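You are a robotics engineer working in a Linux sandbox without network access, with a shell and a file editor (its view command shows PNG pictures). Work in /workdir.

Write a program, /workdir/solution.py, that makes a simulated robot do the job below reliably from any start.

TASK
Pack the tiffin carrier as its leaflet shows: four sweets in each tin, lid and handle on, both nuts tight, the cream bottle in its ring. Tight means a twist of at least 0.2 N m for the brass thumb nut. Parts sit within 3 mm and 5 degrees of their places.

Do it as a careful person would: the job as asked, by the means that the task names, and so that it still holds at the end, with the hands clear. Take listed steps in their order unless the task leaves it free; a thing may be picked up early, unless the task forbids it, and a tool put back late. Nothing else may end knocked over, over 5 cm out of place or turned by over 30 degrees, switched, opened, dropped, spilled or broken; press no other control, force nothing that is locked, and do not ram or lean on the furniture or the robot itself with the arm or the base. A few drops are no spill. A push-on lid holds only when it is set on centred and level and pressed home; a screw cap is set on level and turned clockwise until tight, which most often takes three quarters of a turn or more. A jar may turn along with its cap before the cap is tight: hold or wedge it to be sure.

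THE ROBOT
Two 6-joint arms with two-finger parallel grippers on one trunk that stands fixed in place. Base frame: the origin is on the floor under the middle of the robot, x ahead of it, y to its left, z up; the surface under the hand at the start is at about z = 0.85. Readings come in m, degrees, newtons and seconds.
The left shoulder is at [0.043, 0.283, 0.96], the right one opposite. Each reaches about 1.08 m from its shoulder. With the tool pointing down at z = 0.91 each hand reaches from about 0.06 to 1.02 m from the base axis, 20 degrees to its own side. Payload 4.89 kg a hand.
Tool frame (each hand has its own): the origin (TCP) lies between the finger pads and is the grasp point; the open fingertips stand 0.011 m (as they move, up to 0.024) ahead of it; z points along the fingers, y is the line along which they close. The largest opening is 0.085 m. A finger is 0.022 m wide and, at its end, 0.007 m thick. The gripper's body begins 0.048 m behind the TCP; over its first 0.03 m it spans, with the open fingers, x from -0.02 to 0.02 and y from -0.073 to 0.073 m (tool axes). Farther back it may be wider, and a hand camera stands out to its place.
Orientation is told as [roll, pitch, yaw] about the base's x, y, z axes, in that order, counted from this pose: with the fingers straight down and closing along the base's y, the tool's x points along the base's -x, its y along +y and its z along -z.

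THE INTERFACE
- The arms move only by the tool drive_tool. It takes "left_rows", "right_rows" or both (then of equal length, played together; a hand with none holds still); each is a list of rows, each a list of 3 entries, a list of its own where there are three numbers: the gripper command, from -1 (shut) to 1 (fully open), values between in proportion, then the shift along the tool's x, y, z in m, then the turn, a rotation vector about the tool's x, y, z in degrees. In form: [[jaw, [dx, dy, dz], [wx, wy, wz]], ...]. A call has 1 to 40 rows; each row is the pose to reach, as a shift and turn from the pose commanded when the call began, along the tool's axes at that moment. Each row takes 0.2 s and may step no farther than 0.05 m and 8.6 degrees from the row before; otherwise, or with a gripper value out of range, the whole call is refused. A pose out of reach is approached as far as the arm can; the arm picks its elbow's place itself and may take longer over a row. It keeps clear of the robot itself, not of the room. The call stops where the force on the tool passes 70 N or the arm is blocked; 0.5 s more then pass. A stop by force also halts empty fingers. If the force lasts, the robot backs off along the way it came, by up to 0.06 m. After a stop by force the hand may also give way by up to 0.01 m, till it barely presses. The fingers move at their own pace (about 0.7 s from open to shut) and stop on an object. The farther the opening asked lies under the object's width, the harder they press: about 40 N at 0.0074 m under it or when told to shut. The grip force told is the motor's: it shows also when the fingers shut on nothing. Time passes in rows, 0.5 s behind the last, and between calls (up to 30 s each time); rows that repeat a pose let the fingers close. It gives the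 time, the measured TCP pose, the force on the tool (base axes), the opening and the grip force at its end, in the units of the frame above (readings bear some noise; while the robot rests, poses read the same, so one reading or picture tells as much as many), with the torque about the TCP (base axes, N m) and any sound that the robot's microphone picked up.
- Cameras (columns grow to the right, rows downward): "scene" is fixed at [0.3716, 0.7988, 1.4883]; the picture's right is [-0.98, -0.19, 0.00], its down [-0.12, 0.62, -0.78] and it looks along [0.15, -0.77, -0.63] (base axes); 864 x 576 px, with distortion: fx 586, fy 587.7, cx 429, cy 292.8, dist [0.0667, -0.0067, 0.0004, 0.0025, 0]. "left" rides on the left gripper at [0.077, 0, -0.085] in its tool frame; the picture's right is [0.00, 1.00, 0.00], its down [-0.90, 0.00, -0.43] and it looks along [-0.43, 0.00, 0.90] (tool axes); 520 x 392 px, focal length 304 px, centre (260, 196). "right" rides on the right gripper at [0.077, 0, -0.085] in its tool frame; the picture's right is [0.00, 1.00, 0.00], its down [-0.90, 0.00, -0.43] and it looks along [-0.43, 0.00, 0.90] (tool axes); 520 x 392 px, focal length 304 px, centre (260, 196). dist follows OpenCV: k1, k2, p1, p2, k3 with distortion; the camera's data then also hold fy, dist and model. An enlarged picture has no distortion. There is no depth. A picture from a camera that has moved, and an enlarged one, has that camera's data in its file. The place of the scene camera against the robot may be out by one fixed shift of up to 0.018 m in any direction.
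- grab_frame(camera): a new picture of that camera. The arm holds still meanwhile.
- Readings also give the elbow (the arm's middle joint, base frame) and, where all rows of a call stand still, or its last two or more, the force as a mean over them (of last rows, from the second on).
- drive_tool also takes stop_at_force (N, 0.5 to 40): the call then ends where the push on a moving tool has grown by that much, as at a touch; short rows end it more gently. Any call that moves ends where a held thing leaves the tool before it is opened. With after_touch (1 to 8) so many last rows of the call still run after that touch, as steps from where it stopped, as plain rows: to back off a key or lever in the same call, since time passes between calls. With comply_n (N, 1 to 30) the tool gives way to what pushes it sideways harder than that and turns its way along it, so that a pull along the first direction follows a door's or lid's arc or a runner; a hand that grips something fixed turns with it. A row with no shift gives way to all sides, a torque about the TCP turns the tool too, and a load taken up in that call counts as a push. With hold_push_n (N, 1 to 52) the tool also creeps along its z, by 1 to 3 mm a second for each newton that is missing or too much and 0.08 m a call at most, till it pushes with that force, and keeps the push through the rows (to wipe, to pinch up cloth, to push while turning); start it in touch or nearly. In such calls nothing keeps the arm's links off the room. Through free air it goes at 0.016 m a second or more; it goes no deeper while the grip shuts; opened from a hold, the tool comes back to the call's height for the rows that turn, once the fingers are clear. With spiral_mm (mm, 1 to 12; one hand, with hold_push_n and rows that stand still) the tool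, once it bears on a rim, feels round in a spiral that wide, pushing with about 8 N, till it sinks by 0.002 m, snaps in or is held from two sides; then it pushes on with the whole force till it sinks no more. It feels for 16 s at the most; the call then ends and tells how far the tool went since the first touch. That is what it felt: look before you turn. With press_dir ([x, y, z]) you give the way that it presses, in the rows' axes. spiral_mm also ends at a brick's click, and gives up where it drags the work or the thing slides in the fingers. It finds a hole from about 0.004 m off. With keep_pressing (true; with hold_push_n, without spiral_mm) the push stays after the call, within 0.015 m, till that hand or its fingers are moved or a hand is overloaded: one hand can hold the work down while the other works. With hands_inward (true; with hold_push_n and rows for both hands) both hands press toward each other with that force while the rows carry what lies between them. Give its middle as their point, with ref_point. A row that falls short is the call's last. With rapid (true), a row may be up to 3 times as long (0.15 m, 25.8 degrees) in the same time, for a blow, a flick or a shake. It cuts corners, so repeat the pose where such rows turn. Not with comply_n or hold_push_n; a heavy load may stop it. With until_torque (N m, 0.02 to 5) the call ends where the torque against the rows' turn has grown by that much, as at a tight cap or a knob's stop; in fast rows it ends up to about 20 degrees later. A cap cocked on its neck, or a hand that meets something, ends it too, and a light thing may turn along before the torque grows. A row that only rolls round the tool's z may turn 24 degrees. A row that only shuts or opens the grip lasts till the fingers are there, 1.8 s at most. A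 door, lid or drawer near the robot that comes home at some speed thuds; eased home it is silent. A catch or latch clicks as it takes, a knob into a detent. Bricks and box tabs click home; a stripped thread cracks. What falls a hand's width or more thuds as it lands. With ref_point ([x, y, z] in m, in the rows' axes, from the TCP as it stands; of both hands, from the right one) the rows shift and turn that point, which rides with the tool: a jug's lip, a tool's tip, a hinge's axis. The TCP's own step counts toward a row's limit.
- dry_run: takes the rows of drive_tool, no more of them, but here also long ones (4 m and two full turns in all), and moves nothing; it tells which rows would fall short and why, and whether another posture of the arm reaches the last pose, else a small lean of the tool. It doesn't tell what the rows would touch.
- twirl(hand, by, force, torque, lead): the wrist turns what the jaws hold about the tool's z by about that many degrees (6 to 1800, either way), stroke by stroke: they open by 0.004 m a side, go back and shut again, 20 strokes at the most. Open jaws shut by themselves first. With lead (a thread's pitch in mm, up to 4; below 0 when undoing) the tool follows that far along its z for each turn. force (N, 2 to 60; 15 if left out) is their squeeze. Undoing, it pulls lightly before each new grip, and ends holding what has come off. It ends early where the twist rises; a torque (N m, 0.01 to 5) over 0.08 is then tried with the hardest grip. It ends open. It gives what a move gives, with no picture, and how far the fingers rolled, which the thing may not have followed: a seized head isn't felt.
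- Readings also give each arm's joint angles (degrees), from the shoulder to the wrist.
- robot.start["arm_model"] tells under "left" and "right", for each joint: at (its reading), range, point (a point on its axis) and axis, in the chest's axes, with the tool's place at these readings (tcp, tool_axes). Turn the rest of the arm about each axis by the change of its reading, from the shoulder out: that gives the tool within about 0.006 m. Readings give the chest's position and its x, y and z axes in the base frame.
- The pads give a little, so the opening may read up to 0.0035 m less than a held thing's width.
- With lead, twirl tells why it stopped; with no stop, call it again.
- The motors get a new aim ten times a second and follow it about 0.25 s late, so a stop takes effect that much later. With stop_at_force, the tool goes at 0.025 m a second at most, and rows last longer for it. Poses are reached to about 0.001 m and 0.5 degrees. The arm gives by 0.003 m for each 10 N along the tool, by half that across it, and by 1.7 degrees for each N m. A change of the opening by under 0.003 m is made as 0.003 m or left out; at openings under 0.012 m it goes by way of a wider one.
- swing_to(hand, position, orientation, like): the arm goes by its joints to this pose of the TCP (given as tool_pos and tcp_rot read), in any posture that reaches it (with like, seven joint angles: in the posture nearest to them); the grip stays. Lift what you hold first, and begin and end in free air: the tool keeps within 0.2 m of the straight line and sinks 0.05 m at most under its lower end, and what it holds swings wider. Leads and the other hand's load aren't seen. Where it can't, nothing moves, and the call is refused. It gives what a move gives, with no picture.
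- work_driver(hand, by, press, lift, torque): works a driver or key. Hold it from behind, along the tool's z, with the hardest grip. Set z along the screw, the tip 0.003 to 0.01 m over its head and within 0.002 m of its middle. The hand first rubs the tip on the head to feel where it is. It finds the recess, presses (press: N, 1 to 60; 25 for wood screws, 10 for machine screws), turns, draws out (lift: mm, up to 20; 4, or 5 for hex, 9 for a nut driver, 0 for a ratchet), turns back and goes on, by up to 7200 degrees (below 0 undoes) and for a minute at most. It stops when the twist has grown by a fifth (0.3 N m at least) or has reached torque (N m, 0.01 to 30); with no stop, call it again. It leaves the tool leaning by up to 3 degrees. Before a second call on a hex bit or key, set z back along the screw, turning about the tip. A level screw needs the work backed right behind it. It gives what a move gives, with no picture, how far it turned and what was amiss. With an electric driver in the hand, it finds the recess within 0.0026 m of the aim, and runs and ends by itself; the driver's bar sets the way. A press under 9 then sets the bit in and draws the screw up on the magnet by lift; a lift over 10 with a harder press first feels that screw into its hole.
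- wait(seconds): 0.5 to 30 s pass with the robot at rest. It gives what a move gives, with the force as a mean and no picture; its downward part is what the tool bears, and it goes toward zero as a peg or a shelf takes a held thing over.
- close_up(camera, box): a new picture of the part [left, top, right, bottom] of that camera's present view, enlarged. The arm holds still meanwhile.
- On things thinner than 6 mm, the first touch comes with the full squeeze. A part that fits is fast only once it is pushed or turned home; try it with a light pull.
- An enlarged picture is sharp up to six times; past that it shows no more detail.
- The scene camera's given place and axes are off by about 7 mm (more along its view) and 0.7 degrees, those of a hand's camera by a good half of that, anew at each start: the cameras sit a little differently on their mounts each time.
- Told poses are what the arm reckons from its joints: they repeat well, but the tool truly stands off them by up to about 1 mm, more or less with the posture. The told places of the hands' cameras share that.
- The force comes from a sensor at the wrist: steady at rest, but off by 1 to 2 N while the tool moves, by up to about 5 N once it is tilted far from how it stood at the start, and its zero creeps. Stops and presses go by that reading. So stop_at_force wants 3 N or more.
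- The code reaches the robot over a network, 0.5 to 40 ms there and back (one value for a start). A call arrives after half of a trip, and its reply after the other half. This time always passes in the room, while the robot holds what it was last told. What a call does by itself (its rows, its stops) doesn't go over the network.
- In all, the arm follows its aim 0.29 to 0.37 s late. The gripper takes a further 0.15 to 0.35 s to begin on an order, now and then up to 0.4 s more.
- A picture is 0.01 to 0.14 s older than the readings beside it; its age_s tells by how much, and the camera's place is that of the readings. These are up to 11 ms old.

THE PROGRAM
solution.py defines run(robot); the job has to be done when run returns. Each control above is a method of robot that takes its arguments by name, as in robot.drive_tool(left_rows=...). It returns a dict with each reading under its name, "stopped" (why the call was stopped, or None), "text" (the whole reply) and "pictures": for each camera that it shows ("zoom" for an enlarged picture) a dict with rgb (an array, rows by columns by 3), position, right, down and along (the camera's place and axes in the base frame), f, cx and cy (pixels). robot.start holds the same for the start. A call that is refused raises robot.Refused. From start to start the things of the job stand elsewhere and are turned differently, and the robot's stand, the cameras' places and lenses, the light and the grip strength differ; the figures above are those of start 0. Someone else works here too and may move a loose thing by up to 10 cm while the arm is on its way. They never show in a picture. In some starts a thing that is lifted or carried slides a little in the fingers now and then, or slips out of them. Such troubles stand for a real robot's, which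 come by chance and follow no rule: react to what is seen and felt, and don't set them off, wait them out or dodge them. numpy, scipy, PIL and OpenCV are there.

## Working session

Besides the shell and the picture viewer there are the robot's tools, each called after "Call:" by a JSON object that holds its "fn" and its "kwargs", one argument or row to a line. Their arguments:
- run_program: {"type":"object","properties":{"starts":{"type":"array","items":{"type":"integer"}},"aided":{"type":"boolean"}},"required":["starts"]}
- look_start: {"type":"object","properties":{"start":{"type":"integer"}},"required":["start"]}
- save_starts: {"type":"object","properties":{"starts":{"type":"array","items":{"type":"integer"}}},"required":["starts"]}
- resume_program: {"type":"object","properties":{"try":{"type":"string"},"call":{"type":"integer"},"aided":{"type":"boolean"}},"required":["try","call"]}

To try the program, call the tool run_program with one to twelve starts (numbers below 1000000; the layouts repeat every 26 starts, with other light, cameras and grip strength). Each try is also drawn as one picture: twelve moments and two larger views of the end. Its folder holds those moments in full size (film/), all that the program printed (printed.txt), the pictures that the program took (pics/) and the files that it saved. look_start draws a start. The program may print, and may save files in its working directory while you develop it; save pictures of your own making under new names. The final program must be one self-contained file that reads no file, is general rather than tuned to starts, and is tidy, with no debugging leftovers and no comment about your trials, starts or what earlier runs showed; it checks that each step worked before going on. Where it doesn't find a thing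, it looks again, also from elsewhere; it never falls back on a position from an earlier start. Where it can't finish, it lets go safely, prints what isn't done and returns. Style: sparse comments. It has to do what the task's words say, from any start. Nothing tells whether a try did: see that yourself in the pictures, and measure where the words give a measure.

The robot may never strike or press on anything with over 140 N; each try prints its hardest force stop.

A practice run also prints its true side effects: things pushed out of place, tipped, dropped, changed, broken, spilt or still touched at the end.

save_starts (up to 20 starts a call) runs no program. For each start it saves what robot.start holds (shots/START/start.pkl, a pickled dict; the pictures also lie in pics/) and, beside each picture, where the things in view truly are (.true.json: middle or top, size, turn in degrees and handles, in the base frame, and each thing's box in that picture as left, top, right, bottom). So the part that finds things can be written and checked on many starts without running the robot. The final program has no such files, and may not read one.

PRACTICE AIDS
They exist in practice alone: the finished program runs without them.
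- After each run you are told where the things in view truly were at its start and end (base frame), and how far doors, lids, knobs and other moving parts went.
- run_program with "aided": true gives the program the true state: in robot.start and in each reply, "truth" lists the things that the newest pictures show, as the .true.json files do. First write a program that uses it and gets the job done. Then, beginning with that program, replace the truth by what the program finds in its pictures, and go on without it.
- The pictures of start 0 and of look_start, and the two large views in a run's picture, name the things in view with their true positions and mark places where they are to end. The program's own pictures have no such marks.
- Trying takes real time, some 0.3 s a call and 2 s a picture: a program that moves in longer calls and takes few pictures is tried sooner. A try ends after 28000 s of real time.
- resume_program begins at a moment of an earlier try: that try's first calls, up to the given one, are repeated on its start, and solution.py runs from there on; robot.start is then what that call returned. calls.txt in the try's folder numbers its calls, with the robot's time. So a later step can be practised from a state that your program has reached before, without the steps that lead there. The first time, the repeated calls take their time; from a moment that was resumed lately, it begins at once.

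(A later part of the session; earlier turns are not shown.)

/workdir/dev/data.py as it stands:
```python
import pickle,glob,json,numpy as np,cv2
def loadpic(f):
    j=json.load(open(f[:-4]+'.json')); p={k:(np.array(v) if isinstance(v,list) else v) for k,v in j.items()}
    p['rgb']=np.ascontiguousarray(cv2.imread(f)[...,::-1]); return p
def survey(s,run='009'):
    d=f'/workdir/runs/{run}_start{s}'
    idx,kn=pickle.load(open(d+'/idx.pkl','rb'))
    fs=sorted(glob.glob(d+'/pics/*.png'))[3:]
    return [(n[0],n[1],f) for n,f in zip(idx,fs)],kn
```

```bash
cd /workdir; cat src/50_job.py
```

```text
# ---------------------------------------------------------------- handling

DETOUR = 100
PATIENCE = 14
LIKELY = 0.3
SNUG, TIGHT = 0.1, 0.28
NUDGES = [0, 0] + [1.5 * MM * heading(yaw) for yaw in range(0, 360, 60)]


def all_round(pose, step=5):
    return [pose.spun(yaw) for yaw in range(0, 360, step)]


class Handler(Cell):
    """Finds, takes and sets down loose things."""

    def __init__(self, robot):
        super().__init__(robot)
        self.misses, self.refused = collections.Counter(), robot.Refused

    def tightness(self, arm, pose, opening, obstacles):
        """A penalty for lack of room, at this pose and on the way up from it."""
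        low = pose(corners(gripper_boxes(opening)))
        if (low[:, 2] < np.where(self.board.inset(low) > -2 * MM, BOARD, TABLE) + 2.5 * MM).any():
            return np.inf
        least = ROOMY
        starts = [pose, pose.backed(0.04)] if tilt_of(-pose.axis) > 2 else [pose]
        for rise, start in itertools.product(np.arange(0, self.carrier.height + 0.03 - pose.p[2], 0.025), starts):
            least = min(least, arm.clearance(start.raised(rise), opening, obstacles))
            if least < 1.2 * MM:
                return np.inf
        return 12 * np.log(ROOMY / least)

    def best_seat(self, arm, load, hold, seats, rise):
        """Of the poses (in base axes) that the load may take, the one that suits the arm best, with its cost."""
        obstacles, to_tool = self.obstacles(seats[0].p), load.pose.inverse()
        options = [(arm.effort((seat @ to_tool).raised(rise)) + arm.effort(seat @ to_tool) / 4, seat) for seat in seats]
        return cheapest(options, lambda seat: self.tightness(arm, seat @ to_tool, self.release_opening(load.kind, hold), obstacles),
                        lambda seat: arm.manages(seat @ to_tool))

    @staticmethod
    def release_opening(kind, hold):
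        return hold.width + (5 if kind.small else 12) * MM

    def best_hold(self, arm, thing, seats, rise):
        obstacles = self.obstacles(thing.middle, without=thing)

        def penalty(hold):
            tight = self.tightness(arm, hold.pose, hold.open, obstacles)
            if thing.kind.small or tight == np.inf:
                return tight
            load = Thing(thing.kind, hold.pose.inverse() @ thing.pose)
            return tight + min(self.best_seat(arm, load, hold, seats, rise)[0], DETOUR)

        options = [(hold.cost + arm.effort(hold.pose.backed(0.05)), hold) for hold in thing.kind.holds(thing.pose)]
        cost, hold = cheapest(options, penalty, lambda hold: arm.manages(hold.pose))
        if thing.kind.small:
            cost += min(DETOUR, *(arm.effort(Pose(seat.p + (rise + 0.03) * UP, DOWN)) for seat in seats[::len(seats) // 2]))
        return cost, hold

    def inspect(self, arm, thing):
        """Looks closely at a thing and corrects what is known of it. Returns whether it is there."""
        views = self.circle_round(arm, thing.middle, thing.kind.radius + 25 * MM, without=thing)
        if thing.kind.small:
            found = identify(thing.pose.p, views, self.stances(thing.pose.p), reach=12 * MM)
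            thing.kind, thing.pose, thing.score = found.kind, found.pose, found.score
            return thing.score > 0.27
        thing.pose, thing.score = fit_large(thing.kind.shape, thing.pose, views, (4, 4, 2, 2, 2, 5))
        return thing.score > 0.5

    def sure(self, kind):
        return [thing for thing in self.loose if thing.kind is kind and thing.score > LIKELY]

    def candidates(self, kind):
        """What to take, as (thing, kind): things of this kind, else what crowds them, else things that may be of it."""
        sure = sorted(self.sure(kind), key=lambda thing: thing.pose.tilt - 20 * thing.score)
        crowd = [(min(norm((thing.middle - other.middle) * LEVEL) for other in sure), thing)
                 for thing in self.loose if sure and thing.kind.small and thing.kind is not kind and thing.score > LIKELY]
        doubtful = [thing for thing in self.loose if kind.small and thing.score <= LIKELY]
        doubtful.sort(key=lambda thing: -thing.score - 0.1 * (thing.kind is kind))
        return ([(thing, kind) for thing in sure]
                + [(thing, thing.kind) for distance, thing in sorted(crowd, key=lambda entry: entry[0]) if distance < 0.1]
                + [(thing, kind) for thing in doubtful[:6]])

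    def seek(self, candidates, seats, rise):
        """The first candidate that proves to be of its kind and can be taken, with the arm and the hold for it."""
        for thing, kind in candidates:
            plans = [(self.best_hold(arm, thing, seats, rise)[0], arm) for arm in self.arms]
            cost, arm = min(plans, key=lambda plan: plan[0])
            if cost == np.inf:
                arm = self.nearer_arm(thing.middle)
            expected = thing.score > LIKELY
            if expected and not kind.soft:
                self.carrier.measure(self.sight_carrier(arm))
            if not self.inspect(arm, thing):
                self.loose.remove(thing)
                if expected:
                    raise Trouble(f'the {kind.name} is no longer there')
            elif thing.kind is kind:
                for taker in sorted(self.arms, key=lambda each: self.best_hold(each, thing, seats, rise)[0] - 25 * (each is arm)):
                    self.park(taker.other)
                    hold = self.best_hold(taker, thing, seats, rise)[1]
                    if hold:
                        return taker, thing, hold
        raise Trouble('the next part was not found where it can be taken')

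    def nearer_arm(self, point):
        return min(self.arms, key=lambda arm: norm(arm.base - point) + 0.05 * arm.parked)

    def sight_carrier(self, arm, count=3):
        top = self.carrier.top_pose
        target = vec(*top.p[:2], (top.p[2] + BOARD + ROD_TOP) / 2)
        views = []
        for back, side in ((0.13, 0.09), (0.06, 0), (0.13, -0.09))[::3 - count or 1]:
            if self.view_from(arm, target, vec(target[0] - back, target[1] + side * arm.sign, self.carrier.height + 0.17)):
                views.append(arm.look_at(target, 0.115))
        return views

    def close_in(self, arm, thing, hold):
        """Brings the open fingers round a thing, aiming by a last look. Returns where the thing was seen."""
        kind = thing.kind
        self.go(arm, hold.pose.backed(0.04), hold.open)
        view = arm.look_at(thing.middle, kind.radius + 12 * MM)
        if kind.small:
            found = best_guess(kind, [(thing.pose, 1, (1.5, 1.5, 0.3, 0.3, 0.3, 0.3))], [view], lattice(4 * MM))
            pose, there = found.pose, found.score > 0.14
        else:
            pose, share = fit(kind.shape, thing.pose, [view], (1.5, 1.5, 0.5, 0.3, 0.3, 1), (3, 1.5, 0.8))
            there = share > 0.4
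        if not there:
            raise Trouble(f'the {kind.name} is no longer there')
        goal = pose @ thing.pose.inverse() @ hold.pose
        if goal.backed(0.04).gap(arm.pose)[0] > 0.8 * MM:
            arm.move(goal.backed(0.03))
        if arm.touch(goal) and goal.gap(arm.pose)[0] > 3 * MM:
            arm.move(goal.backed(0.04))
            raise Trouble(f'the fingers met something at the {kind.name}')
        return pose

    def pick(self, arm, thing, hold):
        kind, pose = thing.kind, self.close_in(arm, thing, hold)
        self.loose.remove(thing)
        arm.take(kind, pose, hold, 0.4 * MM * min(self.misses[kind], 2))
        arm.move(arm.lowered_to_reach(arm.aim.raised(0.06), arm.aim.p[2] + 0.02), step=0.02)
        try:
            arm.regard_load()
        except Trouble:
            self.misses[kind] += 1
            raise

    def let_go(self, arm):
        """Opens the fingers a little and draws them back. Returns the thing as it was left."""
        thing = Thing(arm.load.kind, arm.pose @ arm.load.pose)
        arm.grip(max(self.release_opening(thing.kind, arm.hold), arm.opening + 4 * MM))
        arm.load = None
        arm.move(arm.aim.backed(0.04), step=0.015)
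        return thing

    def free_spots(self, arm, radius):
        cells = GRID[::5, ::5].reshape(-1, 3) + BOARD * UP
        cells = cells[self.board.inset(cells) > 75 * MM]
        taken = np.vstack([self.carrier.body] + [thing.body for thing in self.loose])
        space = cKDTree(taken[:, :2]).query(cells[:, :2])[0] - radius
        merit = np.minimum(space, 0.05) - 0.08 * norm(cells - self.board.pose(vec(-0.05, -0.05 * arm.sign, 0)))
        spots = []
        for k in np.argsort(-merit):
            if space[k] > 8 * MM and all(norm(cells[k] - spot) > 0.05 for spot in spots) and len(spots) < 6:
                spots.append(cells[k])
        return spots

    def set_aside(self, arm):
        """Sets the load down on a free part of the board: upright if the arm can, else lying ready to be stood up."""
        kind = arm.load.kind
        stances = [[UP]]
        if kind.small:
            stances += [[turn(heading(yaw) * tilt) @ UP for yaw in range(0, 360, 30)] for tilt in range(5, kind.steady + 1, 5)]
            stances += [[turn(vec(tilt, 0, 0)) @ UP for tilt in (slope, -slope)] for slope in (86, 94, 100)]
        for axes, lift, spot in itertools.product(stances, (0, 3 * MM, 6 * MM), self.free_spots(arm, kind.radius)):
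            poses = [Pose(spot + UP * (lift + (kind.shape.depth(axis) if kind.small else 0)), turn(lean_of(axis))) for axis in axes]
            seat = self.best_seat(arm, arm.load, arm.hold, [q for pose in poses for q in all_round(pose, 15)], 0.05)[1]
            if seat:
                break
        else:
            raise Trouble(f'there is no room to set the {kind.name} down')
        self.go(arm, (seat @ arm.load.pose.inverse()).raised(0.03))
        with contextlib.suppress(Trouble):
            arm.regard_load()
        tool = seat @ arm.load.pose.inverse()
        arm.touch(tool.raised(BOARD - MM - tool(arm.load.body)[:, 2].min()), step=3 * MM)
        self.loose.append(self.let_go(arm))

    def empty_hands(self):
        for arm in self.arms:
            if arm.load and not arm.empty():
                self.set_aside(arm)
            arm.load = None


# ---------------------------------------------------------------- the job

class Packer(Handler):
    def next_step(self):
        """The part that the leaflet asks for next, the poses it may end in, the height to come from and how to put it there."""
        carrier = self.carrier
        count = len(carrier.layers) - 1
        if carrier.free_slots:
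            return carrier.filling, all_round(self.slot_pose(carrier.free_slots[0])), 45 * MM, self.put_sweet
        if count < 5:
            kind = (TINS + [COVER, YOKE])[count]
            return kind, all_round(carrier.pose.raised(kind.seat), 180), ROD_TOP + 8 * MM - kind.eyelet - kind.seat, self.put_layer
        if carrier.bare_rods:
            seats = [q for side in carrier.bare_rods for q in all_round(self.nut_pose(side), 15)]
            return THUMB_NUT, seats, 15 * MM, self.put_nut
        if carrier.bottle is None:
            return CREAM, all_round(self.bottle_pose(), 15), 35 * MM, self.put_bottle
        return None

    def slot_pose(self, slot):
        return self.carrier.top_pose @ Pose(vec(*slot, 9) * MM + UP * self.carrier.filling.shape.height / 2)

    def nut_pose(self, side):
        return self.carrier.pose @ Pose([side * ROD, 0, ROD_TOP + NUT.height / 2])

    def bottle_pose(self):
        return self.carrier.pose @ Pose(vec(0, 92.3, 4) * MM + UP * BOTTLE.height / 2)

    def advance(self):
        """Packs the next part, or brings it or whatever lies in its way to a better place."""
        if not self.carrier.bare_rods and not self.carrier.tight:
            return self.tighten_nuts()
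        kind, seats, rise, _ = self.next_step()
        strays = [(thing, thing.kind) for thing in self.loose if thing.score > LIKELY and self.carrier.carries(thing)]
        arm, thing, hold = self.seek(strays[:1] or self.candidates(kind), seats, rise)
        self.pick(arm, thing, hold)
        _, seats, rise, put = self.next_step()
        ready = thing.kind is kind and not (kind.small and (thing.pose.tilt > 4 or not arm.holds_squarely()))
        seat = self.best_seat(arm, arm.load, hold, seats, rise)[1] if ready and not strays else None
        if seat is None:
            self.set_aside(arm)
        else:
            put(arm, seat, rise)

    def recover(self):
        """Empties the hands and looks everything over again; a part that is missed may have landed in its place."""
        self.empty_hands()
        self.survey()
        kind, arm = self.next_step()[0], self.nearer_arm(self.carrier.pose.p)
        if self.carrier.top.kind is YOKE:
            self.check_nuts(arm)
        if not self.sure(kind):
            with contextlib.suppress(Trouble):
                if kind is CREAM:
                    self.check_bottle(arm)
                elif not kind.small:
                    self.check_layer(arm, kind)

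    def missing(self):
        carrier = self.carrier
        layers = (TINS + [COVER, YOKE])[len(carrier.layers) - 1:]
        sweets = len(carrier.free_slots) + 4 * sum(kind in TINS for kind in layers)
        return ([kind.name for kind in layers] + ['sweet'] * sweets + ['nut'] * len(carrier.bare_rods)
                + ['tightening'] * (not carrier.tight) + [CREAM.name] * (carrier.bottle is None))

    def work(self):
        """Goes on as long as the job gets nearer to its end."""
        fewest, stalled, unsure = np.inf, 0, True
        while self.missing() and stalled < PATIENCE:
            try:
                if not all(arm.calibrated for arm in self.arms):
                    self.prepare()
                if unsure:
                    self.recover()
                unsure = False
                if self.missing():
                    self.advance()
            except (Trouble, self.refused) as trouble:
                print('Looking again:', trouble)
                unsure = True
            stalled = 0 if len(self.missing()) < fewest else stalled + 1
            fewest = min(fewest, len(self.missing()))

    def retire(self):
        with contextlib.suppress(Trouble, self.refused):
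            self.empty_hands()
        for arm in self.arms:
            with contextlib.suppress(Trouble, self.refused):
                self.park(arm)

    def guide(self, arm, seat):
        """A function that gives the tool's pose for the load at a height over its seat, as both were last seen."""
        local = self.carrier.pose.inverse() @ seat
        return lambda height, shift=0: (self.carrier.pose @ local).raised(height).shifted(shift) @ arm.load.pose.inverse()

    def put_layer(self, arm, seat, rise):
        carrier, kind, tool = self.carrier, arm.load.kind, self.guide(arm, seat)
        self.go(arm, arm.lowered_to_reach(tool(rise + 20 * MM), tool(rise).p[2]))
        for shift in NUDGES:
            arm.regard_load()
            carrier.measure([arm.look_at(carrier.pose(UP * 0.12), 0.15)], (1, 1, 0.3, 0.1, 0.1, 0.3), 0.3)
            arm.move(tool(rise, shift))
            if not arm.touch(tool(rise - 17 * MM, shift), step=2 * MM) or arm.empty():
                break
            arm.move(tool(rise, shift))
        else:
            raise Trouble(f'the {kind.name} does not go on the rods')
        for shift in NUDGES[:2] + NUDGES:
            arm.touch(tool(-5 * MM, shift), force=5)
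            height = arm.pose.p[2] - tool(0).p[2]
            if height < 2 * MM or arm.empty():
                break
            arm.move(tool(height + 2 * MM, shift))
        else:
            raise Trouble(f'the {kind.name} sticks on the rods')
        self.let_go(arm)
        self.check_layer(arm, kind)

    def check_layer(self, arm, kind):
        """Counts a layer as packed if it is seen on its seat, and else as loose."""
        carrier, views = self.carrier, self.sight_carrier(arm)
        seat = carrier.pose.raised(kind.seat)
        pose, share = fit(kind.shape, seat, views, (2, 2, 3, 2, 2, 2), (5, 2.5, 1.2))
        if share < 0.45:
            raise Trouble(f'the {kind.name} is not on the carrier')
        if abs(pose.p[2] - seat.p[2]) > 2.5 * MM or pose.tilt > 2.5:
            self.loose.append(Thing(kind, pose))
        else:
            carrier.layers.append(Thing(kind, carrier.pose.inverse() @ pose))
            carrier.sweets = {}
            carrier.measure(views)

    def put_sweet(self, arm, seat, rise):
        carrier, kind = self.carrier, arm.load.kind
        local = carrier.top_pose.inverse() @ seat

        def tool(height):
            return (carrier.top_pose @ local).raised(height) @ arm.load.pose.inverse()

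        self.go(arm, arm.lowered_to_reach(tool(0).at_height(carrier.height + 0.05), tool(rise).p[2]))
        for height in (25 * MM, 12 * MM):
            arm.regard_load()
            carrier.measure([arm.look_at(carrier.top_pose(UP * 0.03), 0.08)], (2, 2, 0.3, 0.1, 0.1, 1))
            arm.move(tool(height), step=0.03)
        arm.touch(tool(0.5 * MM), step=2 * MM)
        self.let_go(arm)
        carrier.sweets[carrier.free_slots[0]] = Thing(kind, local)
        self.check_sweets(arm)

    def check_sweets(self, arm):
        """Any sweet that does not stand in its ring counts as loose again."""
        carrier, views = self.carrier, []
        target = carrier.top_pose(UP * 0.025)
        for back, side in ((0.02, 0.04), (0.08, -0.04)):
            if self.view_from(arm, target, vec(target[0] - back, target[1] - side * arm.sign, carrier.height + 0.12)):
                views.append(arm.look_at(target, 0.07))
        carrier.measure(views, (2, 2, 0.5, 0.2, 0.2, 1))
        for slot, sweet in list(carrier.sweets.items()):
            seat = self.slot_pose(slot)
            found = best_guess(sweet.kind, [(seat, 1, (2, 2, 1.5, 5, 5, 0.1))], views, lattice(4 * MM))
            if found.score < 0.2 or norm(found.pose.p - seat.p) > 3 * MM or found.pose.tilt > 5.5:
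                del carrier.sweets[slot]
                self.loose.append(identify(seat.p, views, self.stances(seat.p), [sweet.kind], 16 * MM))

    def put_nut(self, arm, seat, rise):
        """Runs a nut down until it nearly bears; tightened alone, it would lever the lid up."""
        carrier, tool = self.carrier, self.guide(arm, seat)
        side = int(np.sign(carrier.pose.local(seat.p)[0]))
        self.go(arm, arm.lowered_to_reach(tool(0.05), tool(rise).p[2]))
        arm.regard_load()
        carrier.measure([arm.look_at(carrier.pose(vec(side * 0.04, 0, 0.17)), 0.11)], (2, 2, 0.3, 0.1, 0.1, 1), 0.3)
        for shift in NUDGES:
            arm.move(tool(rise))
            arm.regard_load()
            view = arm.look_at(carrier.pose(vec(side * ROD, 0, 0.17)), 0.025)
            carrier.pose, _ = fit(rods_outline(165, [side]), carrier.pose, [view], (1, 1, 0.2, 0.01, 0.01, 0.01), (2, 1))
            arm.move(tool(4 * MM, shift))
            arm.touch(tool(-11 * MM, shift), force=4, step=2 * MM)
            if arm.pose.p[2] < tool(-3.5 * MM).p[2]:
                break
        else:
            raise Trouble('the nut does not go on the rod')
        arm.twirl(1700, SNUG)
        self.let_go(arm)
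        carrier.nuts[side] = Thing(THUMB_NUT, Pose([side * ROD, 0, NUT_SEAT + NUT.height / 2]))
        self.check_nuts(arm)
        if side not in carrier.nuts:
            raise Trouble('the nut is not on its rod')

    def check_nuts(self, arm):
        """Notes which rods bear a nut, and how high it sits."""
        carrier, views = self.carrier, self.sight_carrier(arm)
        carrier.measure(views, (4, 4, 1.5, 1, 1, 5))
        for side in (1, -1):
            guess = self.nut_pose(side).raised(NUT_SEAT - ROD_TOP), 1, (1.5, 1.5, 3, 1, 1, 0.1)
            found = best_guess(THUMB_NUT, [guess], views, np.outer(np.arange(-4, 9, 2) * MM, UP))
            carrier.nuts[side] = Thing(THUMB_NUT, carrier.pose.inverse() @ found.pose)
            if found.score < 0.2:
                del carrier.nuts[side]
                carrier.tight = False

    def turn_nut(self, side, angle, torque):
        nut = Thing(THUMB_NUT, Pose(self.carrier.pose(self.carrier.nuts[side].pose.p)))
        options = [(arm.effort(hold.pose.backed(0.05)) + 10 * arm.parked, (arm, hold))
                   for arm in self.arms for hold in THUMB_NUT.holds(nut.pose.raised(3.5 * MM)) if hold.cost < 1]
        arm, hold = min(options, key=lambda entry: entry[0])[1]
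        self.close_in(arm, nut, hold)
        rolled, met = arm.twirl(angle, torque)
        arm.move(arm.aim.backed(0.04), step=0.015)
        return arm, rolled, met

    def tighten_nuts(self):
        """Tightens the nuts in turn, gently at first, until neither gives any more."""
        carrier, firm = self.carrier, 0
        order = sorted(carrier.nuts, key=lambda side: -carrier.nuts[side].pose.p[2])
        for torque, side in zip([SNUG] * 2 + [TIGHT] * 6, itertools.cycle(order)):
            arm, rolled, met = self.turn_nut(side, 900 if torque == SNUG else 360, torque)
            self.check_nuts(arm)
            firm = (firm * (rolled < 30) + 1) * (met and torque == TIGHT)
            if firm == 2 or carrier.bare_rods:
                break
        gaps = [nut.pose.p[2] - NUT.height / 2 - NUT_SEAT for nut in carrier.nuts.values()]
        carrier.tight = firm == len(gaps) == 2 and max(gaps) < 2.5 * MM and carrier.top.pose.tilt < 2.5
        if not carrier.tight:
            raise Trouble('the nuts are not tight')

    def put_bottle(self, arm, seat, rise):
        carrier, tool = self.carrier, self.guide(arm, seat)
        self.go(arm, arm.lowered_to_reach(tool(0.19), tool(rise).p[2]))
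        for height in (rise + 15 * MM, rise):
            arm.regard_load()
            view = arm.look_at(carrier.pose(vec(0, 92.3, 25) * MM), 0.04)
            carrier.pose, share = fit(Outline(BOTTLE_RING), carrier.pose, [view], (2, 2, 0.3, 0.01, 0.01, 0.01))
            if share < 0.4:
                raise Trouble('the ring is not where it was')
            arm.move(tool(height), step=0.03)
        for shift in NUDGES[1:]:
            arm.move(tool(28 * MM, shift))
            arm.touch(tool(-6 * MM, shift), step=3 * MM)
            if arm.pose.p[2] < tool(6 * MM).p[2]:
                break
        else:
            raise Trouble('the bottle does not go into its ring')
        self.let_go(arm)
        self.check_bottle(arm)

    def check_bottle(self, arm):
        seat = self.bottle_pose()
        found = best_guess(CREAM, [(seat, 1, (2, 2, 3, 3, 3, 0.1))], self.circle_round(arm, seat.p, 0.06), lattice(2 * MM))
        if found.score < 0.2 or norm(found.pose.p - seat.p) > 4 * MM:
            raise Trouble('the bottle is not in its ring')
        self.carrier.bottle = Thing(CREAM, self.carrier.pose.inverse() @ found.pose)


def run(robot):
    packer = Packer(robot)
    packer.work()
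    packer.retire()
    missing = collections.Counter(packer.missing())
    print('Not done: ' + ', '.join(f'{count} x {name}' for name, count in missing.items()) if missing else 'The carrier is packed.')
```

```bash
cd /workdir; cat dev/hooks.py dev/build.py dev/ed.py dev/lg.py dev/runpics.py dev/states.py; ls runs | tail -30; ls runs/025_start53 | head -40; nproc
```

```text
# ---- development hooks
import pickle as _pk, base64 as _b64, zlib as _zl, io as _io, time as _time, traceback as _tb
_S = dict(calls=0, t=0.0, n=0, log=None, robot=None, truth={}, pic=0)
def L(*a):
    _S['log'].write('[%d %.0f] ' % (_S['calls'], _S['t']) + ' '.join(str(x) for x in a) + '\n'); _S['log'].flush()
def _f(p): return '(%s t%.1f y%.1f)' % (' '.join('%.1f' % v for v in p.p * 1e3), p.tilt, p.yaw)
_KINDS = {k.name: k for k in SMALL + TINS + [COVER, YOKE, BASE]}
class _P(_pk.Pickler):
    def persistent_id(self, o):
        if o is _S['robot']: return 'robot'
        if isinstance(o, Kind): return o.name
        if isinstance(o, type) and o.__name__ in ('Packer', 'Arm', 'Carrier', 'Thing', 'Pose', 'Board', 'Hold'): return '#' + o.__name__
class _U(_pk.Unpickler):
    def persistent_load(self, i): return _S['robot'] if i == 'robot' else globals()[i[1:]] if i[0] == '#' else _KINDS[i]
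def _plain(o):
    if isinstance(o, Kind): return ('K', o.name)
    if o is _S['robot']: return ('R',)
    if type(o).__name__ in ('Packer', 'Arm', 'Carrier', 'Thing', 'Pose', 'Board', 'Hold'): return ('O', type(o).__name__, _plain({k: v for k, v in o.__dict__.items() if k != 'other'}))
    if isinstance(o, collections.Counter): return ('C',)
    if isinstance(o, type): return ('V', None)
    if isinstance(o, dict): return ('D', [(k, _plain(v)) for k, v in o.items()])
    if isinstance(o, list): return ('L', [_plain(v) for v in o])
    if isinstance(o, np.ndarray): return ('A', o.tolist())
    return ('V', o.item() if isinstance(o, np.generic) else o)
def _rich(o):
    t = o[0]
    if t == 'K': return _KINDS[o[1]]
    if t == 'R': return _S['robot']
    if t == 'C': return collections.Counter()
    if t == 'O':
        x = object.__new__(globals()[o[1]]); x.__dict__.update(_rich(o[2])); return x
    if t == 'D': return {k: _rich(v) for k, v in o[1]}
    if t == 'L': return [_rich(v) for v in o[1]]
    if t == 'A': return np.array(o[1])
    return o[1]
def _overlay(view, items, text):
    s = 260 / view.rgb.shape[0]
    im = cv2.resize(view.rgb, None, fx=s, fy=s, interpolation=cv2.INTER_AREA)
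    c = cv2.resize(view.clear, im.shape[1::-1], interpolation=cv2.INTER_NEAREST)
    im[cv2.morphologyEx(c, cv2.MORPH_GRADIENT, np.ones((2, 2))) > 0] = (0, 255, 255)
    for shape, pose in items:
        P, T, N, cue, shown = shape.edges(pose.local(view.camera.p))
        for u in view.project(pose(P[shown])):
            if abs(u).max() < 3000: cv2.circle(im, tuple(np.round(((u + .5) * s - .5) * 16).astype(int)), 12, (255, 0, 0), -1, cv2.LINE_AA, 4)
    cv2.putText(im, text, (2, 12), 0, 0.42, (255, 255, 255), 3); cv2.putText(im, text, (2, 12), 0, 0.42, (200, 0, 0), 1)
    return im
def _save(views, items, tag):
    ims = [_overlay(v, items, '%d %s' % (_S['calls'], tag)) for v in views[:3]]
    _S['pic'] += 1
    cv2.imwrite('ov_%04d_%04d_%s.jpg' % (_S['calls'], _S['pic'], tag.split()[0]), np.hstack(ims)[..., ::-1], [1, 88])
def _truth(name, p):
    c = [t for t in _S['truth'].get('last', []) if name.split()[0] in t['name']]
    if not c: return ''
    t = min(c, key=lambda t: norm(np.array(t['centre']) - p))
    return 'err %s tilt %s' % (((p - t['centre']) * 1e3).round(1), t['tilt'])
import sys as _sys
_fit, _bg = fit, best_guess
def fit(shape, start, views, *a, **k):
    pose, share = _fit(shape, start, views, *a, **k)
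    names = [_sys._getframe(i).f_code.co_name for i in (1, 2, 3)]
    if 'fit_large' in names and a[1:] != ((1.5, 0.8),): return pose, share
    who = [n for n in names if n not in ('fit_large', '<listcomp>')][0]
    if who not in ('best_guess', '__init__'):
        L(' fit', who, _f(pose), 'moved', ((pose.p - start.p) * 1e3).round(1), '%.1f' % start.gap(pose)[1], 'share %.2f' % share)
        if who != 'find': _save(views, [(shape, pose)], '%s %.2f' % (who.strip('<>'), share))
    return pose, share
def best_guess(kind, guesses, views, *a, **k):
    th = _bg(kind, guesses, views, *a, **k)
    who = _sys._getframe(1).f_code.co_name
    if who != 'identify':
        L(' guess', who, kind.name, _f(th.pose), 'moved', ((th.pose.p - guesses[0][0].p) * 1e3).round(1), 'score %.2f' % th.score, _truth(kind.name, th.pose.p))
        _save([v.patch(th.pose.p, kind.radius + 0.014) for v in views], [(kind.shape, th.pose)], '%s %.2f' % (who, th.score))
    return th
_id = identify
def identify(spot, views, *a, **k):
    th = _id(spot, views, *a, **k)
    who = _sys._getframe(1).f_code.co_name
    if who != 'find_small' or th.score > 0.15: L(' identify', who, th.kind.name, _f(th.pose), 'score %.2f' % th.score, _truth(th.kind.name, th.pose.p) if who != 'find_small' else '')
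    if who != 'find_small': _save([v.patch(th.pose.p, th.kind.radius + 0.014) for v in views], [(th.kind.shape, th.pose)], '%s %.2f' % (who, th.score))
    return th
def _trace(cls, name, show=None):
    f = getattr(cls, name)
    def g(self, *a, **k):
        t0 = _time.process_time()
        try: r = f(self, *a, **k)
        except Trouble as e:
            L('trouble in', name, e); raise
        if show: L(name, show(self, r, *a, **k), 'cpu %.1f' % (_time.process_time() - t0))
        return r
    setattr(cls, name, g)
_trace(Arm, 'touch', lambda s, r, goal, **k: '%s %s left %s F %s T %s' % (s.side, r, ((s.pose.p - goal.p) * 1e3).round(1), s.force.round(1), s.torque.round(2)))
_trace(Arm, 'grip', lambda s, r, o: '%s asked %.1f width %.1f squeeze %.1f' % (s.side, o * 1e3, s.width * 1e3, s.squeeze))
_trace(Arm, 'regard_load', lambda s, r: '%s %s w %.1f sq %.1f' % (s.load.kind.name, _f(s.load.pose), s.width * 1e3, s.squeeze))
_trace(Handler, 'seek', lambda s, r, *a: '%s %s %s hold %s yaw %.0f lean %s' % (r[0].side, r[1].kind.name, _f(r[1].pose), (r[2].pose.p * 1e3).round(0), *[np.round(v) for v in yaw_and_lean(r[2].pose.R)]))
_trace(Handler, 'set_aside', lambda s, r, arm: _f(s.loose[-1].pose))
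_trace(Cell, 'survey', lambda s, r: ' | '.join('%s %s' % (k.name[:3], ' '.join('%.0f' % (t.score * 100) + ('/%.0f' % t.pose.tilt) * int(t.pose.tilt > 3) for t in sorted(s.loose, key=lambda t: -t.score) if t.kind is k and t.score > 0.2)) for k in _KINDS.values() if any(t.kind is k for t in s.loose)))
_trace(Cell, 'calibrate', lambda s, r, arm, tin: '%s %s %s' % (r, (arm.fix[:3] * 1e3).round(1), np.degrees(arm.fix[3:]).round(2)))
_adv = Packer.advance
def _advance(self):
    open('state_%04d.txt' % _S['calls'], 'w').write(_b64.b64encode(_zl.compress(_pk.dumps(_plain(self)))).decode())
    L('=== STEP', self.next_step()[0].name)
    _S['n'] += 1
    if STOP_AT and STOP_AT(self) or _S['n'] > MAX_STEPS: raise SystemExit
    return _adv(self)
Packer.advance = _advance
_print = print
def print(*a):
    _print(*a)
    if a[0] != 'Looking again:': return L('NOTE', *a)
    _S['troubles'] = _S.get('troubles', 0) + 1
    L('TROUBLE ->', a[1])
    if _S['troubles'] > MAX_TROUBLES: raise SystemExit
_run = run
def run(robot):
    _S['robot'] = robot; _S['log'] = open('log.txt', 'w'); _S['calls'] = CALL0
    def note(r):
        if 'time' in r: _S['t'] = r['time']
        if r.get('truth') is not None and r.get('pictures'): _S['truth']['last'] = r['truth'] if isinstance(r['truth'], list) else r['truth']['things']
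        return r
    for nm in ('grab_frame', 'close_up', 'drive_tool', 'wait', 'twirl', 'swing_to', 'dry_run', 'work_driver'):
        def wrapf(f, nm=nm):
            def g(**k):
                _S['calls'] += 1
                r = note(f(**k))
                if nm == 'dry_run' and 'fall short' in r['text']: L('dry', r['text'][:130])
                if nm == 'twirl': L('twirl', k['by'], k['torque'], 'rolled', r.get('fingers rolled'), 'strokes', r.get('strokes'), r['stopped'], [(x, r[x]) for x in r if 'sound' in x])
                elif r.get('stopped') and 'stop_at_force' not in k or VERBOSE(k): L(nm, 'stopped:', r.get('stopped'), '|', ' ; '.join(x for x in r['text'].split('\n') if not any(w in x for w in ('joint', 'elbow', 'chest', 'time:', ('left_' if 'right_rows' in k or k.get('hand') == 'right' else 'right_')))) if nm == 'twirl' or VERBOSE(k) else '')
                return r
            return g
        setattr(robot, nm, wrapf(getattr(robot, nm)))
    if STATE:
        state = _rich(_pk.loads(_zl.decompress(_b64.b64decode(STATE))))
        def init(self, robot): self.misses = collections.Counter(); self.__dict__.update(state.__dict__); self.refused = robot.Refused; self.arms[0].other, self.arms[1].other = self.arms[::-1]
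        Packer.__init__ = init; Packer.prepare = lambda self: None
        sv = Packer.survey
        def once(self): Packer.survey = sv
        Packer.survey = once
    try: (EXPERIMENT or _run)(robot)
    except SystemExit: L('exit')
    except Exception:
        L(_tb.format_exc()); print(_tb.format_exc()[-600:])
    L('END')
MAX_STEPS = 45; MAX_TROUBLES = 0; STOP_AT = None; STATE = None; CALL0 = 0; EXPERIMENT = None
def VERBOSE(k): return any(key in k for key in ('until_torque', 'hold_push_n', 'comply_n'))
"""build.py [final] | [resume RUN CALL] [extra file or code ...]"""
import sys, glob, os
a = sys.argv[1:]
s = ''.join(open(f).read() for f in sorted(glob.glob('/workdir/src/*.py')))
if a[:1] != ['final']:
    s += open('/workdir/dev/hooks.py').read()
    if a[:1] == ['resume']:
        s += 'STATE = %r\nCALL0 = %d\n' % (open('/workdir/runs/%s/state_%04d.txt' % (a[1], int(a[2]))).read(), int(a[2])); a = a[3:]
    for x in a: s += (open(x).read() if os.path.exists(x) else x) + '\n'
compile(s, 'solution.py', 'exec')
open('/workdir/solution.py', 'w').write(s); print(len(s.splitlines()), 'lines')
def sub(f,a,b):
    f='/workdir/'+f; s=open(f).read(); assert s.count(a)==1,(f,a,s.count(a)); open(f,'w').write(s.replace(a,b))
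def between(f,a,b,new):
    f='/workdir/'+f; s=open(f).read(); i=s.index(a); j=s.index(b,i) if b else len(s); open(f,'w').write(s[:i]+new+s[j:])
HEAD,SHAPES,VISION,PARTS,ARM,CELL,JOB,HOOKS='src/00_head.py src/10_shapes.py src/20_vision.py src/25_parts.py src/30_arm.py src/40_cell.py src/50_job.py dev/hooks.py'.split()
"""lg.py RUN [from to] [-v pattern]: compact log"""
import sys,re
a=sys.argv[1:]; pat=None
if '-v' in a: i=a.index('-v'); pat=a[i+1]; a=a[:i]
lo,hi=(int(a[1]),int(a[2])) if len(a)>2 else (0,10**9)
c=0; out=[]; cur=''; dry=0
for l in open(f'/workdir/runs/{a[0]}/log.txt',errors='replace'):
    m=re.match(r'\[(\d+) (\d+)\] *(.*)',l)
    if not m: out.append(l.rstrip()[:200]); continue
    c,t,s=int(m[1]),m[2],re.sub(r' cpu [\d.]+','',m[3])
    if not lo<=c<=hi: continue
    if pat is not None:
        if re.search(pat,s): out.append(f'{c} '+re.sub(r' +',' ',s)[:330])
        continue
    if s.startswith('=== STEP'): out.append(f'{c}/{t}s {s[9:15]}:')
    elif not out: out.append('')
    if s.startswith('seek'): m=re.search(r'seek (.).*?\((\S+) (\S+) \S+ t(\S+)',s); out[-1]+=f' {m[1]}({float(m[2]):.0f},{float(m[3]):.0f} t{float(m[4]):.0f})'
    elif s.startswith('identify inspect'): out[-1]+=' i'+s[17:20]+re.search(r'score 0(\S+)',s)[1]
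    elif s.startswith('fit inspect'): out[-1]+=' i'+re.search(r'share (\S+)',s)[1]
    elif s.startswith('grip') and float(s.split()[7])>0.25: out[-1]+=f' g{s.split()[5]}/{s.split()[7]}'
    elif s.startswith('guess load_seen'): out[-1]+=' '+re.search(r'score 0(\S+)',s)[1]
    elif s.startswith('touch') and 'True' in s: out[-1]+=' T'+re.search(r'left \[.* (\S+) *\] F',s)[1]
    elif s.startswith('set_aside'): out[-1]+=' ASIDE'
    elif s.startswith('guess check_sweets'): m=re.search(r't([\d.]+) y.*moved \[ *(\S+) +(\S+) +(\S+?) *\] score 0(\S+)',s); out[-1]+=f' c{(float(m[2])**2+float(m[3])**2)**.5:.1f}/{float(m[1]):.0f}'
    elif s.startswith('guess check_nuts') or s.startswith('guess put_bottle'): m=re.search(r'\(\S+ \S+ (\S+) t.*score 0(\S+)',s); out[-1]+=f' z{float(m[1])-858:.1f}s{m[2]}'
    elif s.startswith('fit check_layer'): m=re.search(r't([\d.]+) y.*moved (\[.*\]).*share (\S+)',s); out[-1]+=f' L{m[2]}t{m[1]} {m[3]}'
    elif s.startswith('dry'): out[-1]+='d'
    elif re.match('TROUBLE|survey|twirl|exit|END|NOTE|Traceback',s) or 'stopped:' in s and 'held thing left' not in s: out.append(f'   {c} '+re.sub(r' +',' ',s)[:250]); out.append('    ')
print('\n'.join(re.sub(r'd{4,}',lambda m:f' d*{len(m[0])}',o) for o in out if o.strip()))
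from lib import *
import re
def runinfo(run):
    d = f'/workdir/runs/{run}'
    calls = [int(l.split()[0]) for l in open(d + '/calls.txt') if 'grab_frame' in l or 'close_up' in l]
    fs = sorted(glob.glob(d + '/pics/*.png'), key=lambda f: int(os.path.basename(f).split('_')[0]))[3:]
    fix = []
    for l in open(d + '/log.txt', errors='replace'):
        m = re.search(r'calibrate True \[(.*?)\] \[(.*?)\]', l)
        if m: fix.append(np.r_[np.array(m[1].split(), float) * MM, np.radians(np.array(m[2].split(), float))])
    return dict(zip(calls, fs)), fix
def views_before(run, call, side, n=3, opening=.085):
    pics, fix = runinfo(run)
    cs = [c for c in pics if c <= call][-n:]
    return [View(loadpic(pics[c]), fix[side == 'r'], opening) for c in cs]
"""collects surveyed layouts into layouts.pkl"""
from lib import *
import base64, zlib, re
def plain_things(run):
    f = sorted(glob.glob(f'/workdir/runs/{run}/state_*.txt'))[0]
    def rich(o):
        t = o[0]
        if t == 'K': return o[1]
        if t in 'RC': return None
        if t == 'O': return rich(o[2])
        if t == 'D': return {k: rich(v) for k, v in o[1]}
        if t == 'L': return [rich(v) for v in o[1]]
        if t == 'A': return np.array(o[1])
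        return o[1]
    s = rich(pickle.loads(zlib.decompress(base64.b64decode(open(f).read()))))
    P = lambda d: (d['p'], d['R'])
    return dict(board=P(s['board']['pose']), frame=P(s['carrier']['pose']), loose=[(t['kind'], P(t['pose']), t['score']) for t in s['loose']])
if __name__ == '__main__':
    out = pickle.load(open('layouts.pkl', 'rb')) if os.path.exists('layouts.pkl') else {}
    for d in sorted(glob.glob('/workdir/runs/0[2-9]*')):
        run = os.path.basename(d); s = int(run.split('start')[1]) % 26
        if int(run[:3]) >= 23 and glob.glob(d + '/state_*.txt'):
            o = plain_things(run)
            if sum('tin' in k for k, _, _ in o['loose']) == 3: out[s] = o
    for s in STARTS:
        if s % 26 in out: continue
        ds, known = dataset(s); c = object.__new__(Cell); c.carrier = Carrier(); scene = Map(ds['sv']); c.board = Board(scene); c.loose = []
        free = (c.board.inset(GRID) > -0.12) & (abs(c.board.pose.local(GRID)[..., 0]) < 0.235)
        c.find_large(scene, ds['tile'], free); c.find_small(scene, ds['tile'], free)
        P = lambda q: (q.p, q.R)
        out[s % 26] = dict(board=P(c.board.pose), frame=P(c.carrier.pose), loose=[(t.kind.name, P(t.pose), t.score) for t in c.loose])
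    pickle.dump(out, open('layouts.pkl', 'wb'))
    for s in sorted(out):
        by = collections.defaultdict(list)
        for k, (p, R), sc in out[s]['loose']:
            if sc > .22 and 'tin' not in k: by[k[:3]].append('%.0f' % (sc * 100) + ('/%.0f' % tilt_of(R[:, 2])) * int(R[2, 2] < .998))
        print(s, ' | '.join(k + ' ' + ' '.join(v) for k, v in sorted(by.items())))
013_start29
013_start30
013_start35
013_start36
013_start37
013_start42
013_start45
013_start46
014_start26
015_start26
016_start26
017_start26
018_start26
018_start28
019_start26
020_start26
021_start26
022_start26
023_start28
023_start29
023_start33
023_start48
024_start26
024_start33
024_start41
024_start48
025_start52
025_start53
025_start57
025_start59
calls.txt
film
film.png
log.txt
ov_0020_0001_calibrate.jpg
ov_0020_0002_calibrate.jpg
ov_0042_0003_calibrate.jpg
ov_0042_0004_calibrate.jpg
ov_0140_0005_measure.jpg
ov_0140_0006_measure.jpg
ov_0146_0007_inspect.jpg
ov_0148_0008_close_in.jpg
ov_0153_0009_load_seen.jpg
ov_0153_0010_load_seen.jpg
ov_0153_0011_load_seen.jpg
ov_0155_0012_load_seen.jpg
ov_0155_0013_load_seen.jpg
ov_0155_0014_load_seen.jpg
ov_0156_0015_measure.jpg
ov_0156_0016_measure.jpg
ov_0167_0017_check_layer.jpg
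ov_0167_0018_measure.jpg
ov_0167_0019_measure.jpg
ov_0178_0020_inspect.jpg
ov_0180_0021_close_in.jpg
ov_0183_0022_load_seen.jpg
ov_0185_0023_load_seen.jpg
ov_0187_0024_load_seen.jpg
ov_0188_0025_measure.jpg
ov_0188_0026_measure.jpg
ov_0190_0027_load_seen.jpg
ov_0191_0028_measure.jpg
ov_0191_0029_measure.jpg
ov_0199_0030_measure.jpg
ov_0199_0031_measure.jpg
ov_0199_0032_check_sweets.jpg
ov_0205_0033_inspect.jpg
ov_0207_0034_close_in.jpg
ov_0210_0035_load_seen.jpg
ov_0212_0036_load_seen.jpg
2
```

```bash
cd /workdir; cat dev/lib.py | head -40; cat dev/plan.py; python3 dev/lg.py 025_start53 | head -40; ls runs/025_start53/state*
```

```text
import glob, os, sys, json, pickle, time
_src = ''.join(open(f).read() for f in sorted(glob.glob('/workdir/src/*.py')))
open('/tmp/sol_mod.py', 'w').write(_src)
sys.path.insert(0, '/tmp')
from sol_mod import *
import sol_mod as S
from data import loadpic, survey
np.set_printoptions(precision=2, suppress=True, linewidth=200)
def overlay(view, items, scale=1, mask=True):
    im = cv2.resize(view.rgb, None, fx=scale, fy=scale, interpolation=cv2.INTER_CUBIC if scale > 1 else cv2.INTER_AREA)
    if mask:
        c = cv2.resize(view.clear, im.shape[1::-1], interpolation=cv2.INTER_NEAREST)
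        im[cv2.morphologyEx(c, cv2.MORPH_GRADIENT, np.ones((2, 2))) > 0] = (0, 255, 255)
    for shape, pose in items:
        P, T, N, cue, shown = shape.edges(pose.local(view.camera.p))
        for u in view.project(pose(P[shown])):
            if abs(u).max() < 3000: cv2.circle(im, tuple(np.round(((u + .5) * scale - .5) * 16).astype(int)), 16, (255, 0, 0), -1, cv2.LINE_AA, 4)
    return im
def label(im, text):
    cv2.putText(im, text, (2, 12), 0, 0.42, (255, 255, 255), 3); cv2.putText(im, text, (2, 12), 0, 0.42, (200, 0, 0), 1); return im
def sheet(ims, cols, out='/workdir/pics/m1.png'):
    ims = list(ims)
    while len(ims) % cols: ims.append(0 * ims[0])
    cv2.imwrite(out, np.vstack([np.hstack(ims[i:i + cols]) for i in range(0, len(ims), cols)])[..., ::-1])
STARTS = [26, 27, 28, 29, 30, 35, 36, 37, 42, 45, 46]
def dataset(s, tags=('sv', 'tile')):
    d = glob.glob(f'/workdir/runs/01[23]_start{s}')[0]
    log, known, fix = pickle.load(open(d + '/idx.pkl', 'rb'))
    fs = sorted(glob.glob(d + '/pics/*.png'))[3:]
    out = {t: [] for t in tags}
    for (tag, side), f in zip(log, fs):
        t = tag.rstrip('0123')
        if t in out:
            v = View(loadpic(f), fix[side], .085); v.side = side; out[t].append(v)
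    return out, known
"""plan.py [layouts]: runs the planner on surveyed layouts with vision and physics stubbed out"""
from lib import *
KINDS = {k.name: k for k in SMALL + TINS + [COVER, YOKE, BASE]}
class Fake:
    def __init__(s, layout): s.start = pickle.load(open(f'/workdir/shots/{layout}/start.pkl', 'rb'))
    Refused = KeyError
    def dry_run(s, **k): return {'text': ''}
T = [0.0]; LOG = []
def play(self, poses, free=True, **o):
    self.aim = self.pose = poses[-1]; T[0] += .2 * len(poses) + .5; return None
def grip(self, o): self.opening = o; self.width = max(o, self.hold.width if self.load else 0); T[0] += 1.5
def take(self, kind, pose, hold, tighter):
    self.hold, self.load = hold, Thing(kind, self.pose.inverse() @ pose); self.grip(hold.shut)
Arm.play, Arm.grip, Arm.take = play, grip, take
Arm.regard_load = lambda s: None; Arm.look_at = lambda s, *a, **k: None; Arm.twirl = lambda s, a, t: (0, True); Arm.empty = lambda s: False
Carrier.measure = lambda s, views, *a: None if views else LOG.append('NOVIEW')
S.fit = lambda shape, start, *a, **k: (start, 1.0)
S.best_guess = lambda kind, g, *a, **k: Thing(kind, g[0][0], .5)
def inspect(self, arm, thing):
    n = len(self.circle_round(arm, thing.middle, thing.kind.radius + 25 * MM, without=thing))
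    if n < 3: LOG.append(f'views{n}')
    return thing.score > 0
Handler.inspect = inspect
_aside = Handler.set_aside
def aside(self, arm):
    _aside(self, arm); t = self.loose[-1]; tilt = t.pose.tilt
    LOG.append('aside(%.0f,tool%.0f,gap%.0f)' % (tilt, tilt_of(-arm.pose.axis), (t.body[:, 2].min() - BOARD) * 1e3))
    if t.kind.small:
        ax = UP if tilt < 30 else turn(unit(lean_of(t.pose.axis)) * 86) @ UP
        t.pose = Pose([*t.pose.p[:2], BOARD + t.kind.shape.depth(ax)], turn(lean_of(ax)))
    else: t.pose = t.pose.at_height(BOARD)
Handler.set_aside = aside
Packer.check_nuts = lambda s, arm: s.sight_carrier(arm)
_seek = Handler.seek
def seek(self, *a):
    arm, thing, hold = _seek(self, *a)
    LOG.append('|%s%s' % (thing.kind.name[:3], arm.side[0].upper()) + ('(%.0f,tool%.0f)' % (thing.pose.tilt, tilt_of(-hold.pose.axis))) * int(thing.pose.tilt > 4) + (' c%.0f' % hold.cost) * int(hold.cost > 3))
    return arm, thing, hold
Handler.seek = seek
def build(layout, data):
    p = Packer(Fake(layout)); p.board = object.__new__(Board); p.board.pose = Pose(*data['board']); p.carrier.pose = Pose(*data['frame'])
    for name, kind in KINDS.items():
        n = 4 if kind in SWEETS else 2 if kind is THUMB_NUT else 1
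        for _, P, sc in sorted([t for t in data['loose'] if t[0] == name], key=lambda t: -t[2])[:n]: p.loose.append(Thing(kind, Pose(*P), max(sc, .4)))
    for a in p.arms: a.aim = a.pose = a.home
    return p
if __name__ == '__main__':
    D = pickle.load(open('layouts.pkl', 'rb'))
    for layout in [int(a) for a in sys.argv[1:]] or sorted(D):
        p = build(layout, D[layout]); LOG.clear(); T[0] = 0; t0 = time.process_time()
        try:
            for _ in range(40):
                if p.next_step() is None: break
                p.advance()
            else: LOG.append('LOOP')
        except Trouble as e: LOG.append('TROUBLE ' + str(e))
        print(layout, '%.0fs cpu%.0f' % (T[0], time.process_time() - t0), ' '.join(LOG).replace(' |', '|'), flush=True)
   134 survey coc 59 59 57 56 | gol 51 47 45 33/85 24/90 21/92 | flo 63/24 63 48 43/85 | thu 62 60/48 | cre 79 | gre 100 | yel 100 | pin 100 | lid 100 | han 100
134/69s green : i0.91 l(632,378 t0) g3.9/32.7 T5.1 L[-0.2 -0.3  0.5]t0.3 0.95
167/152s coconu: icoc.51 r(448,-149 t0) g30.4/1.0 .74 .73 .56 .58 c0.7/1
199/190s coconu: icoc.56 r(517,-165 t0) g29.9/1.1 .72 .71 .44 .39 c0.6/2 c0.1/2
226/225s coconu: icoc.51 r(506,-223 t0) g29.1/2.6 .75 .68 .47 .45 c0.7/1 c0.4/3 c0.1/5
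253/259s coconu: icoc.54 r(626,-362 t0) g29.6/0.3 .66 .57
   267 TROUBLE -> the coconut pudding has slipped
   360 survey coc 47 | gol 53 51 44 42/84 | flo 65 64/25 54 41/85 | thu 62/49 59 | cre 79 20/178 | yel 100 | pin 100 | lid 100 | han 100
360/301s coconu: icoc.47 r(626,-362 t0) g29.6/0.4 .65 .56 .73 ASIDE
381/360s coconu: icoc.47 r(470,-120 t0) g29.6/0.4 .72 .69 .75 ASIDE
400/387s coconu: icoc.46 r(470,-120 t0) g29.6/0.6 .72 .70 .76 ASIDE
418/413s coconu: icoc.46 r(470,-120 t0) g28.9/1.3 .72 .72 .76 ASIDE
437/439s coconu: icoc.44 r(471,-120 t0) g29.6/0.7 .72 .73 .75 ASIDE
455/465s coconu: icoc.43 r(470,-120 t0) g29.1/0.5 .72 .69 .75 ASIDE
474/492s coconu: icoc.45 r(470,-120 t0) g29.1/0.8 .73 .69 .75 ASIDE
493/519s coconu: icoc.45 r(470,-120 t0) .74 .70 .75 ASIDE
512/546s coconu: icoc.44 r(470,-120 t0) g29.1/0.4 .72 .69 .74 ASIDE
531/572s coconu: icoc.46 r(470,-120 t0) g29.6/0.3 .73 .73 .75 ASIDE
550/599s coconu: icoc.45 r(470,-120 t0) .72 .68 .75 ASIDE
569/626s coconu: icoc.45 r(470,-120 t0) g29.1/0.6 .70 .68 .74 ASIDE
587/651s coconu: icoc.45 r(470,-120 t0) g29.6/0.8 .71 .70 .75 ASIDE
   607 NOTE Not done: 1 x yellow tin, 1 x pink tin, 1 x lid, 1 x handle, 9 x sweet, 2 x nut, 1 x tightening, 1 x cream bottle
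   607 END
runs/025_start53/state_0134.txt
runs/025_start53/state_0167.txt
runs/025_start53/state_0199.txt
runs/025_start53/state_0226.txt
runs/025_start53/state_0253.txt
runs/025_start53/state_0360.txt
runs/025_start53/state_0381.txt
runs/025_start53/state_0400.txt
runs/025_start53/state_0418.txt
runs/025_start53/state_0437.txt
runs/025_start53/state_0455.txt
runs/025_start53/state_0474.txt
runs/025_start53/state_0493.txt
runs/025_start53/state_0512.txt
runs/025_start53/state_0531.txt
runs/025_start53/state_0550.txt
runs/025_start53/state_0569.txt
runs/025_start53/state_0587.txt
```

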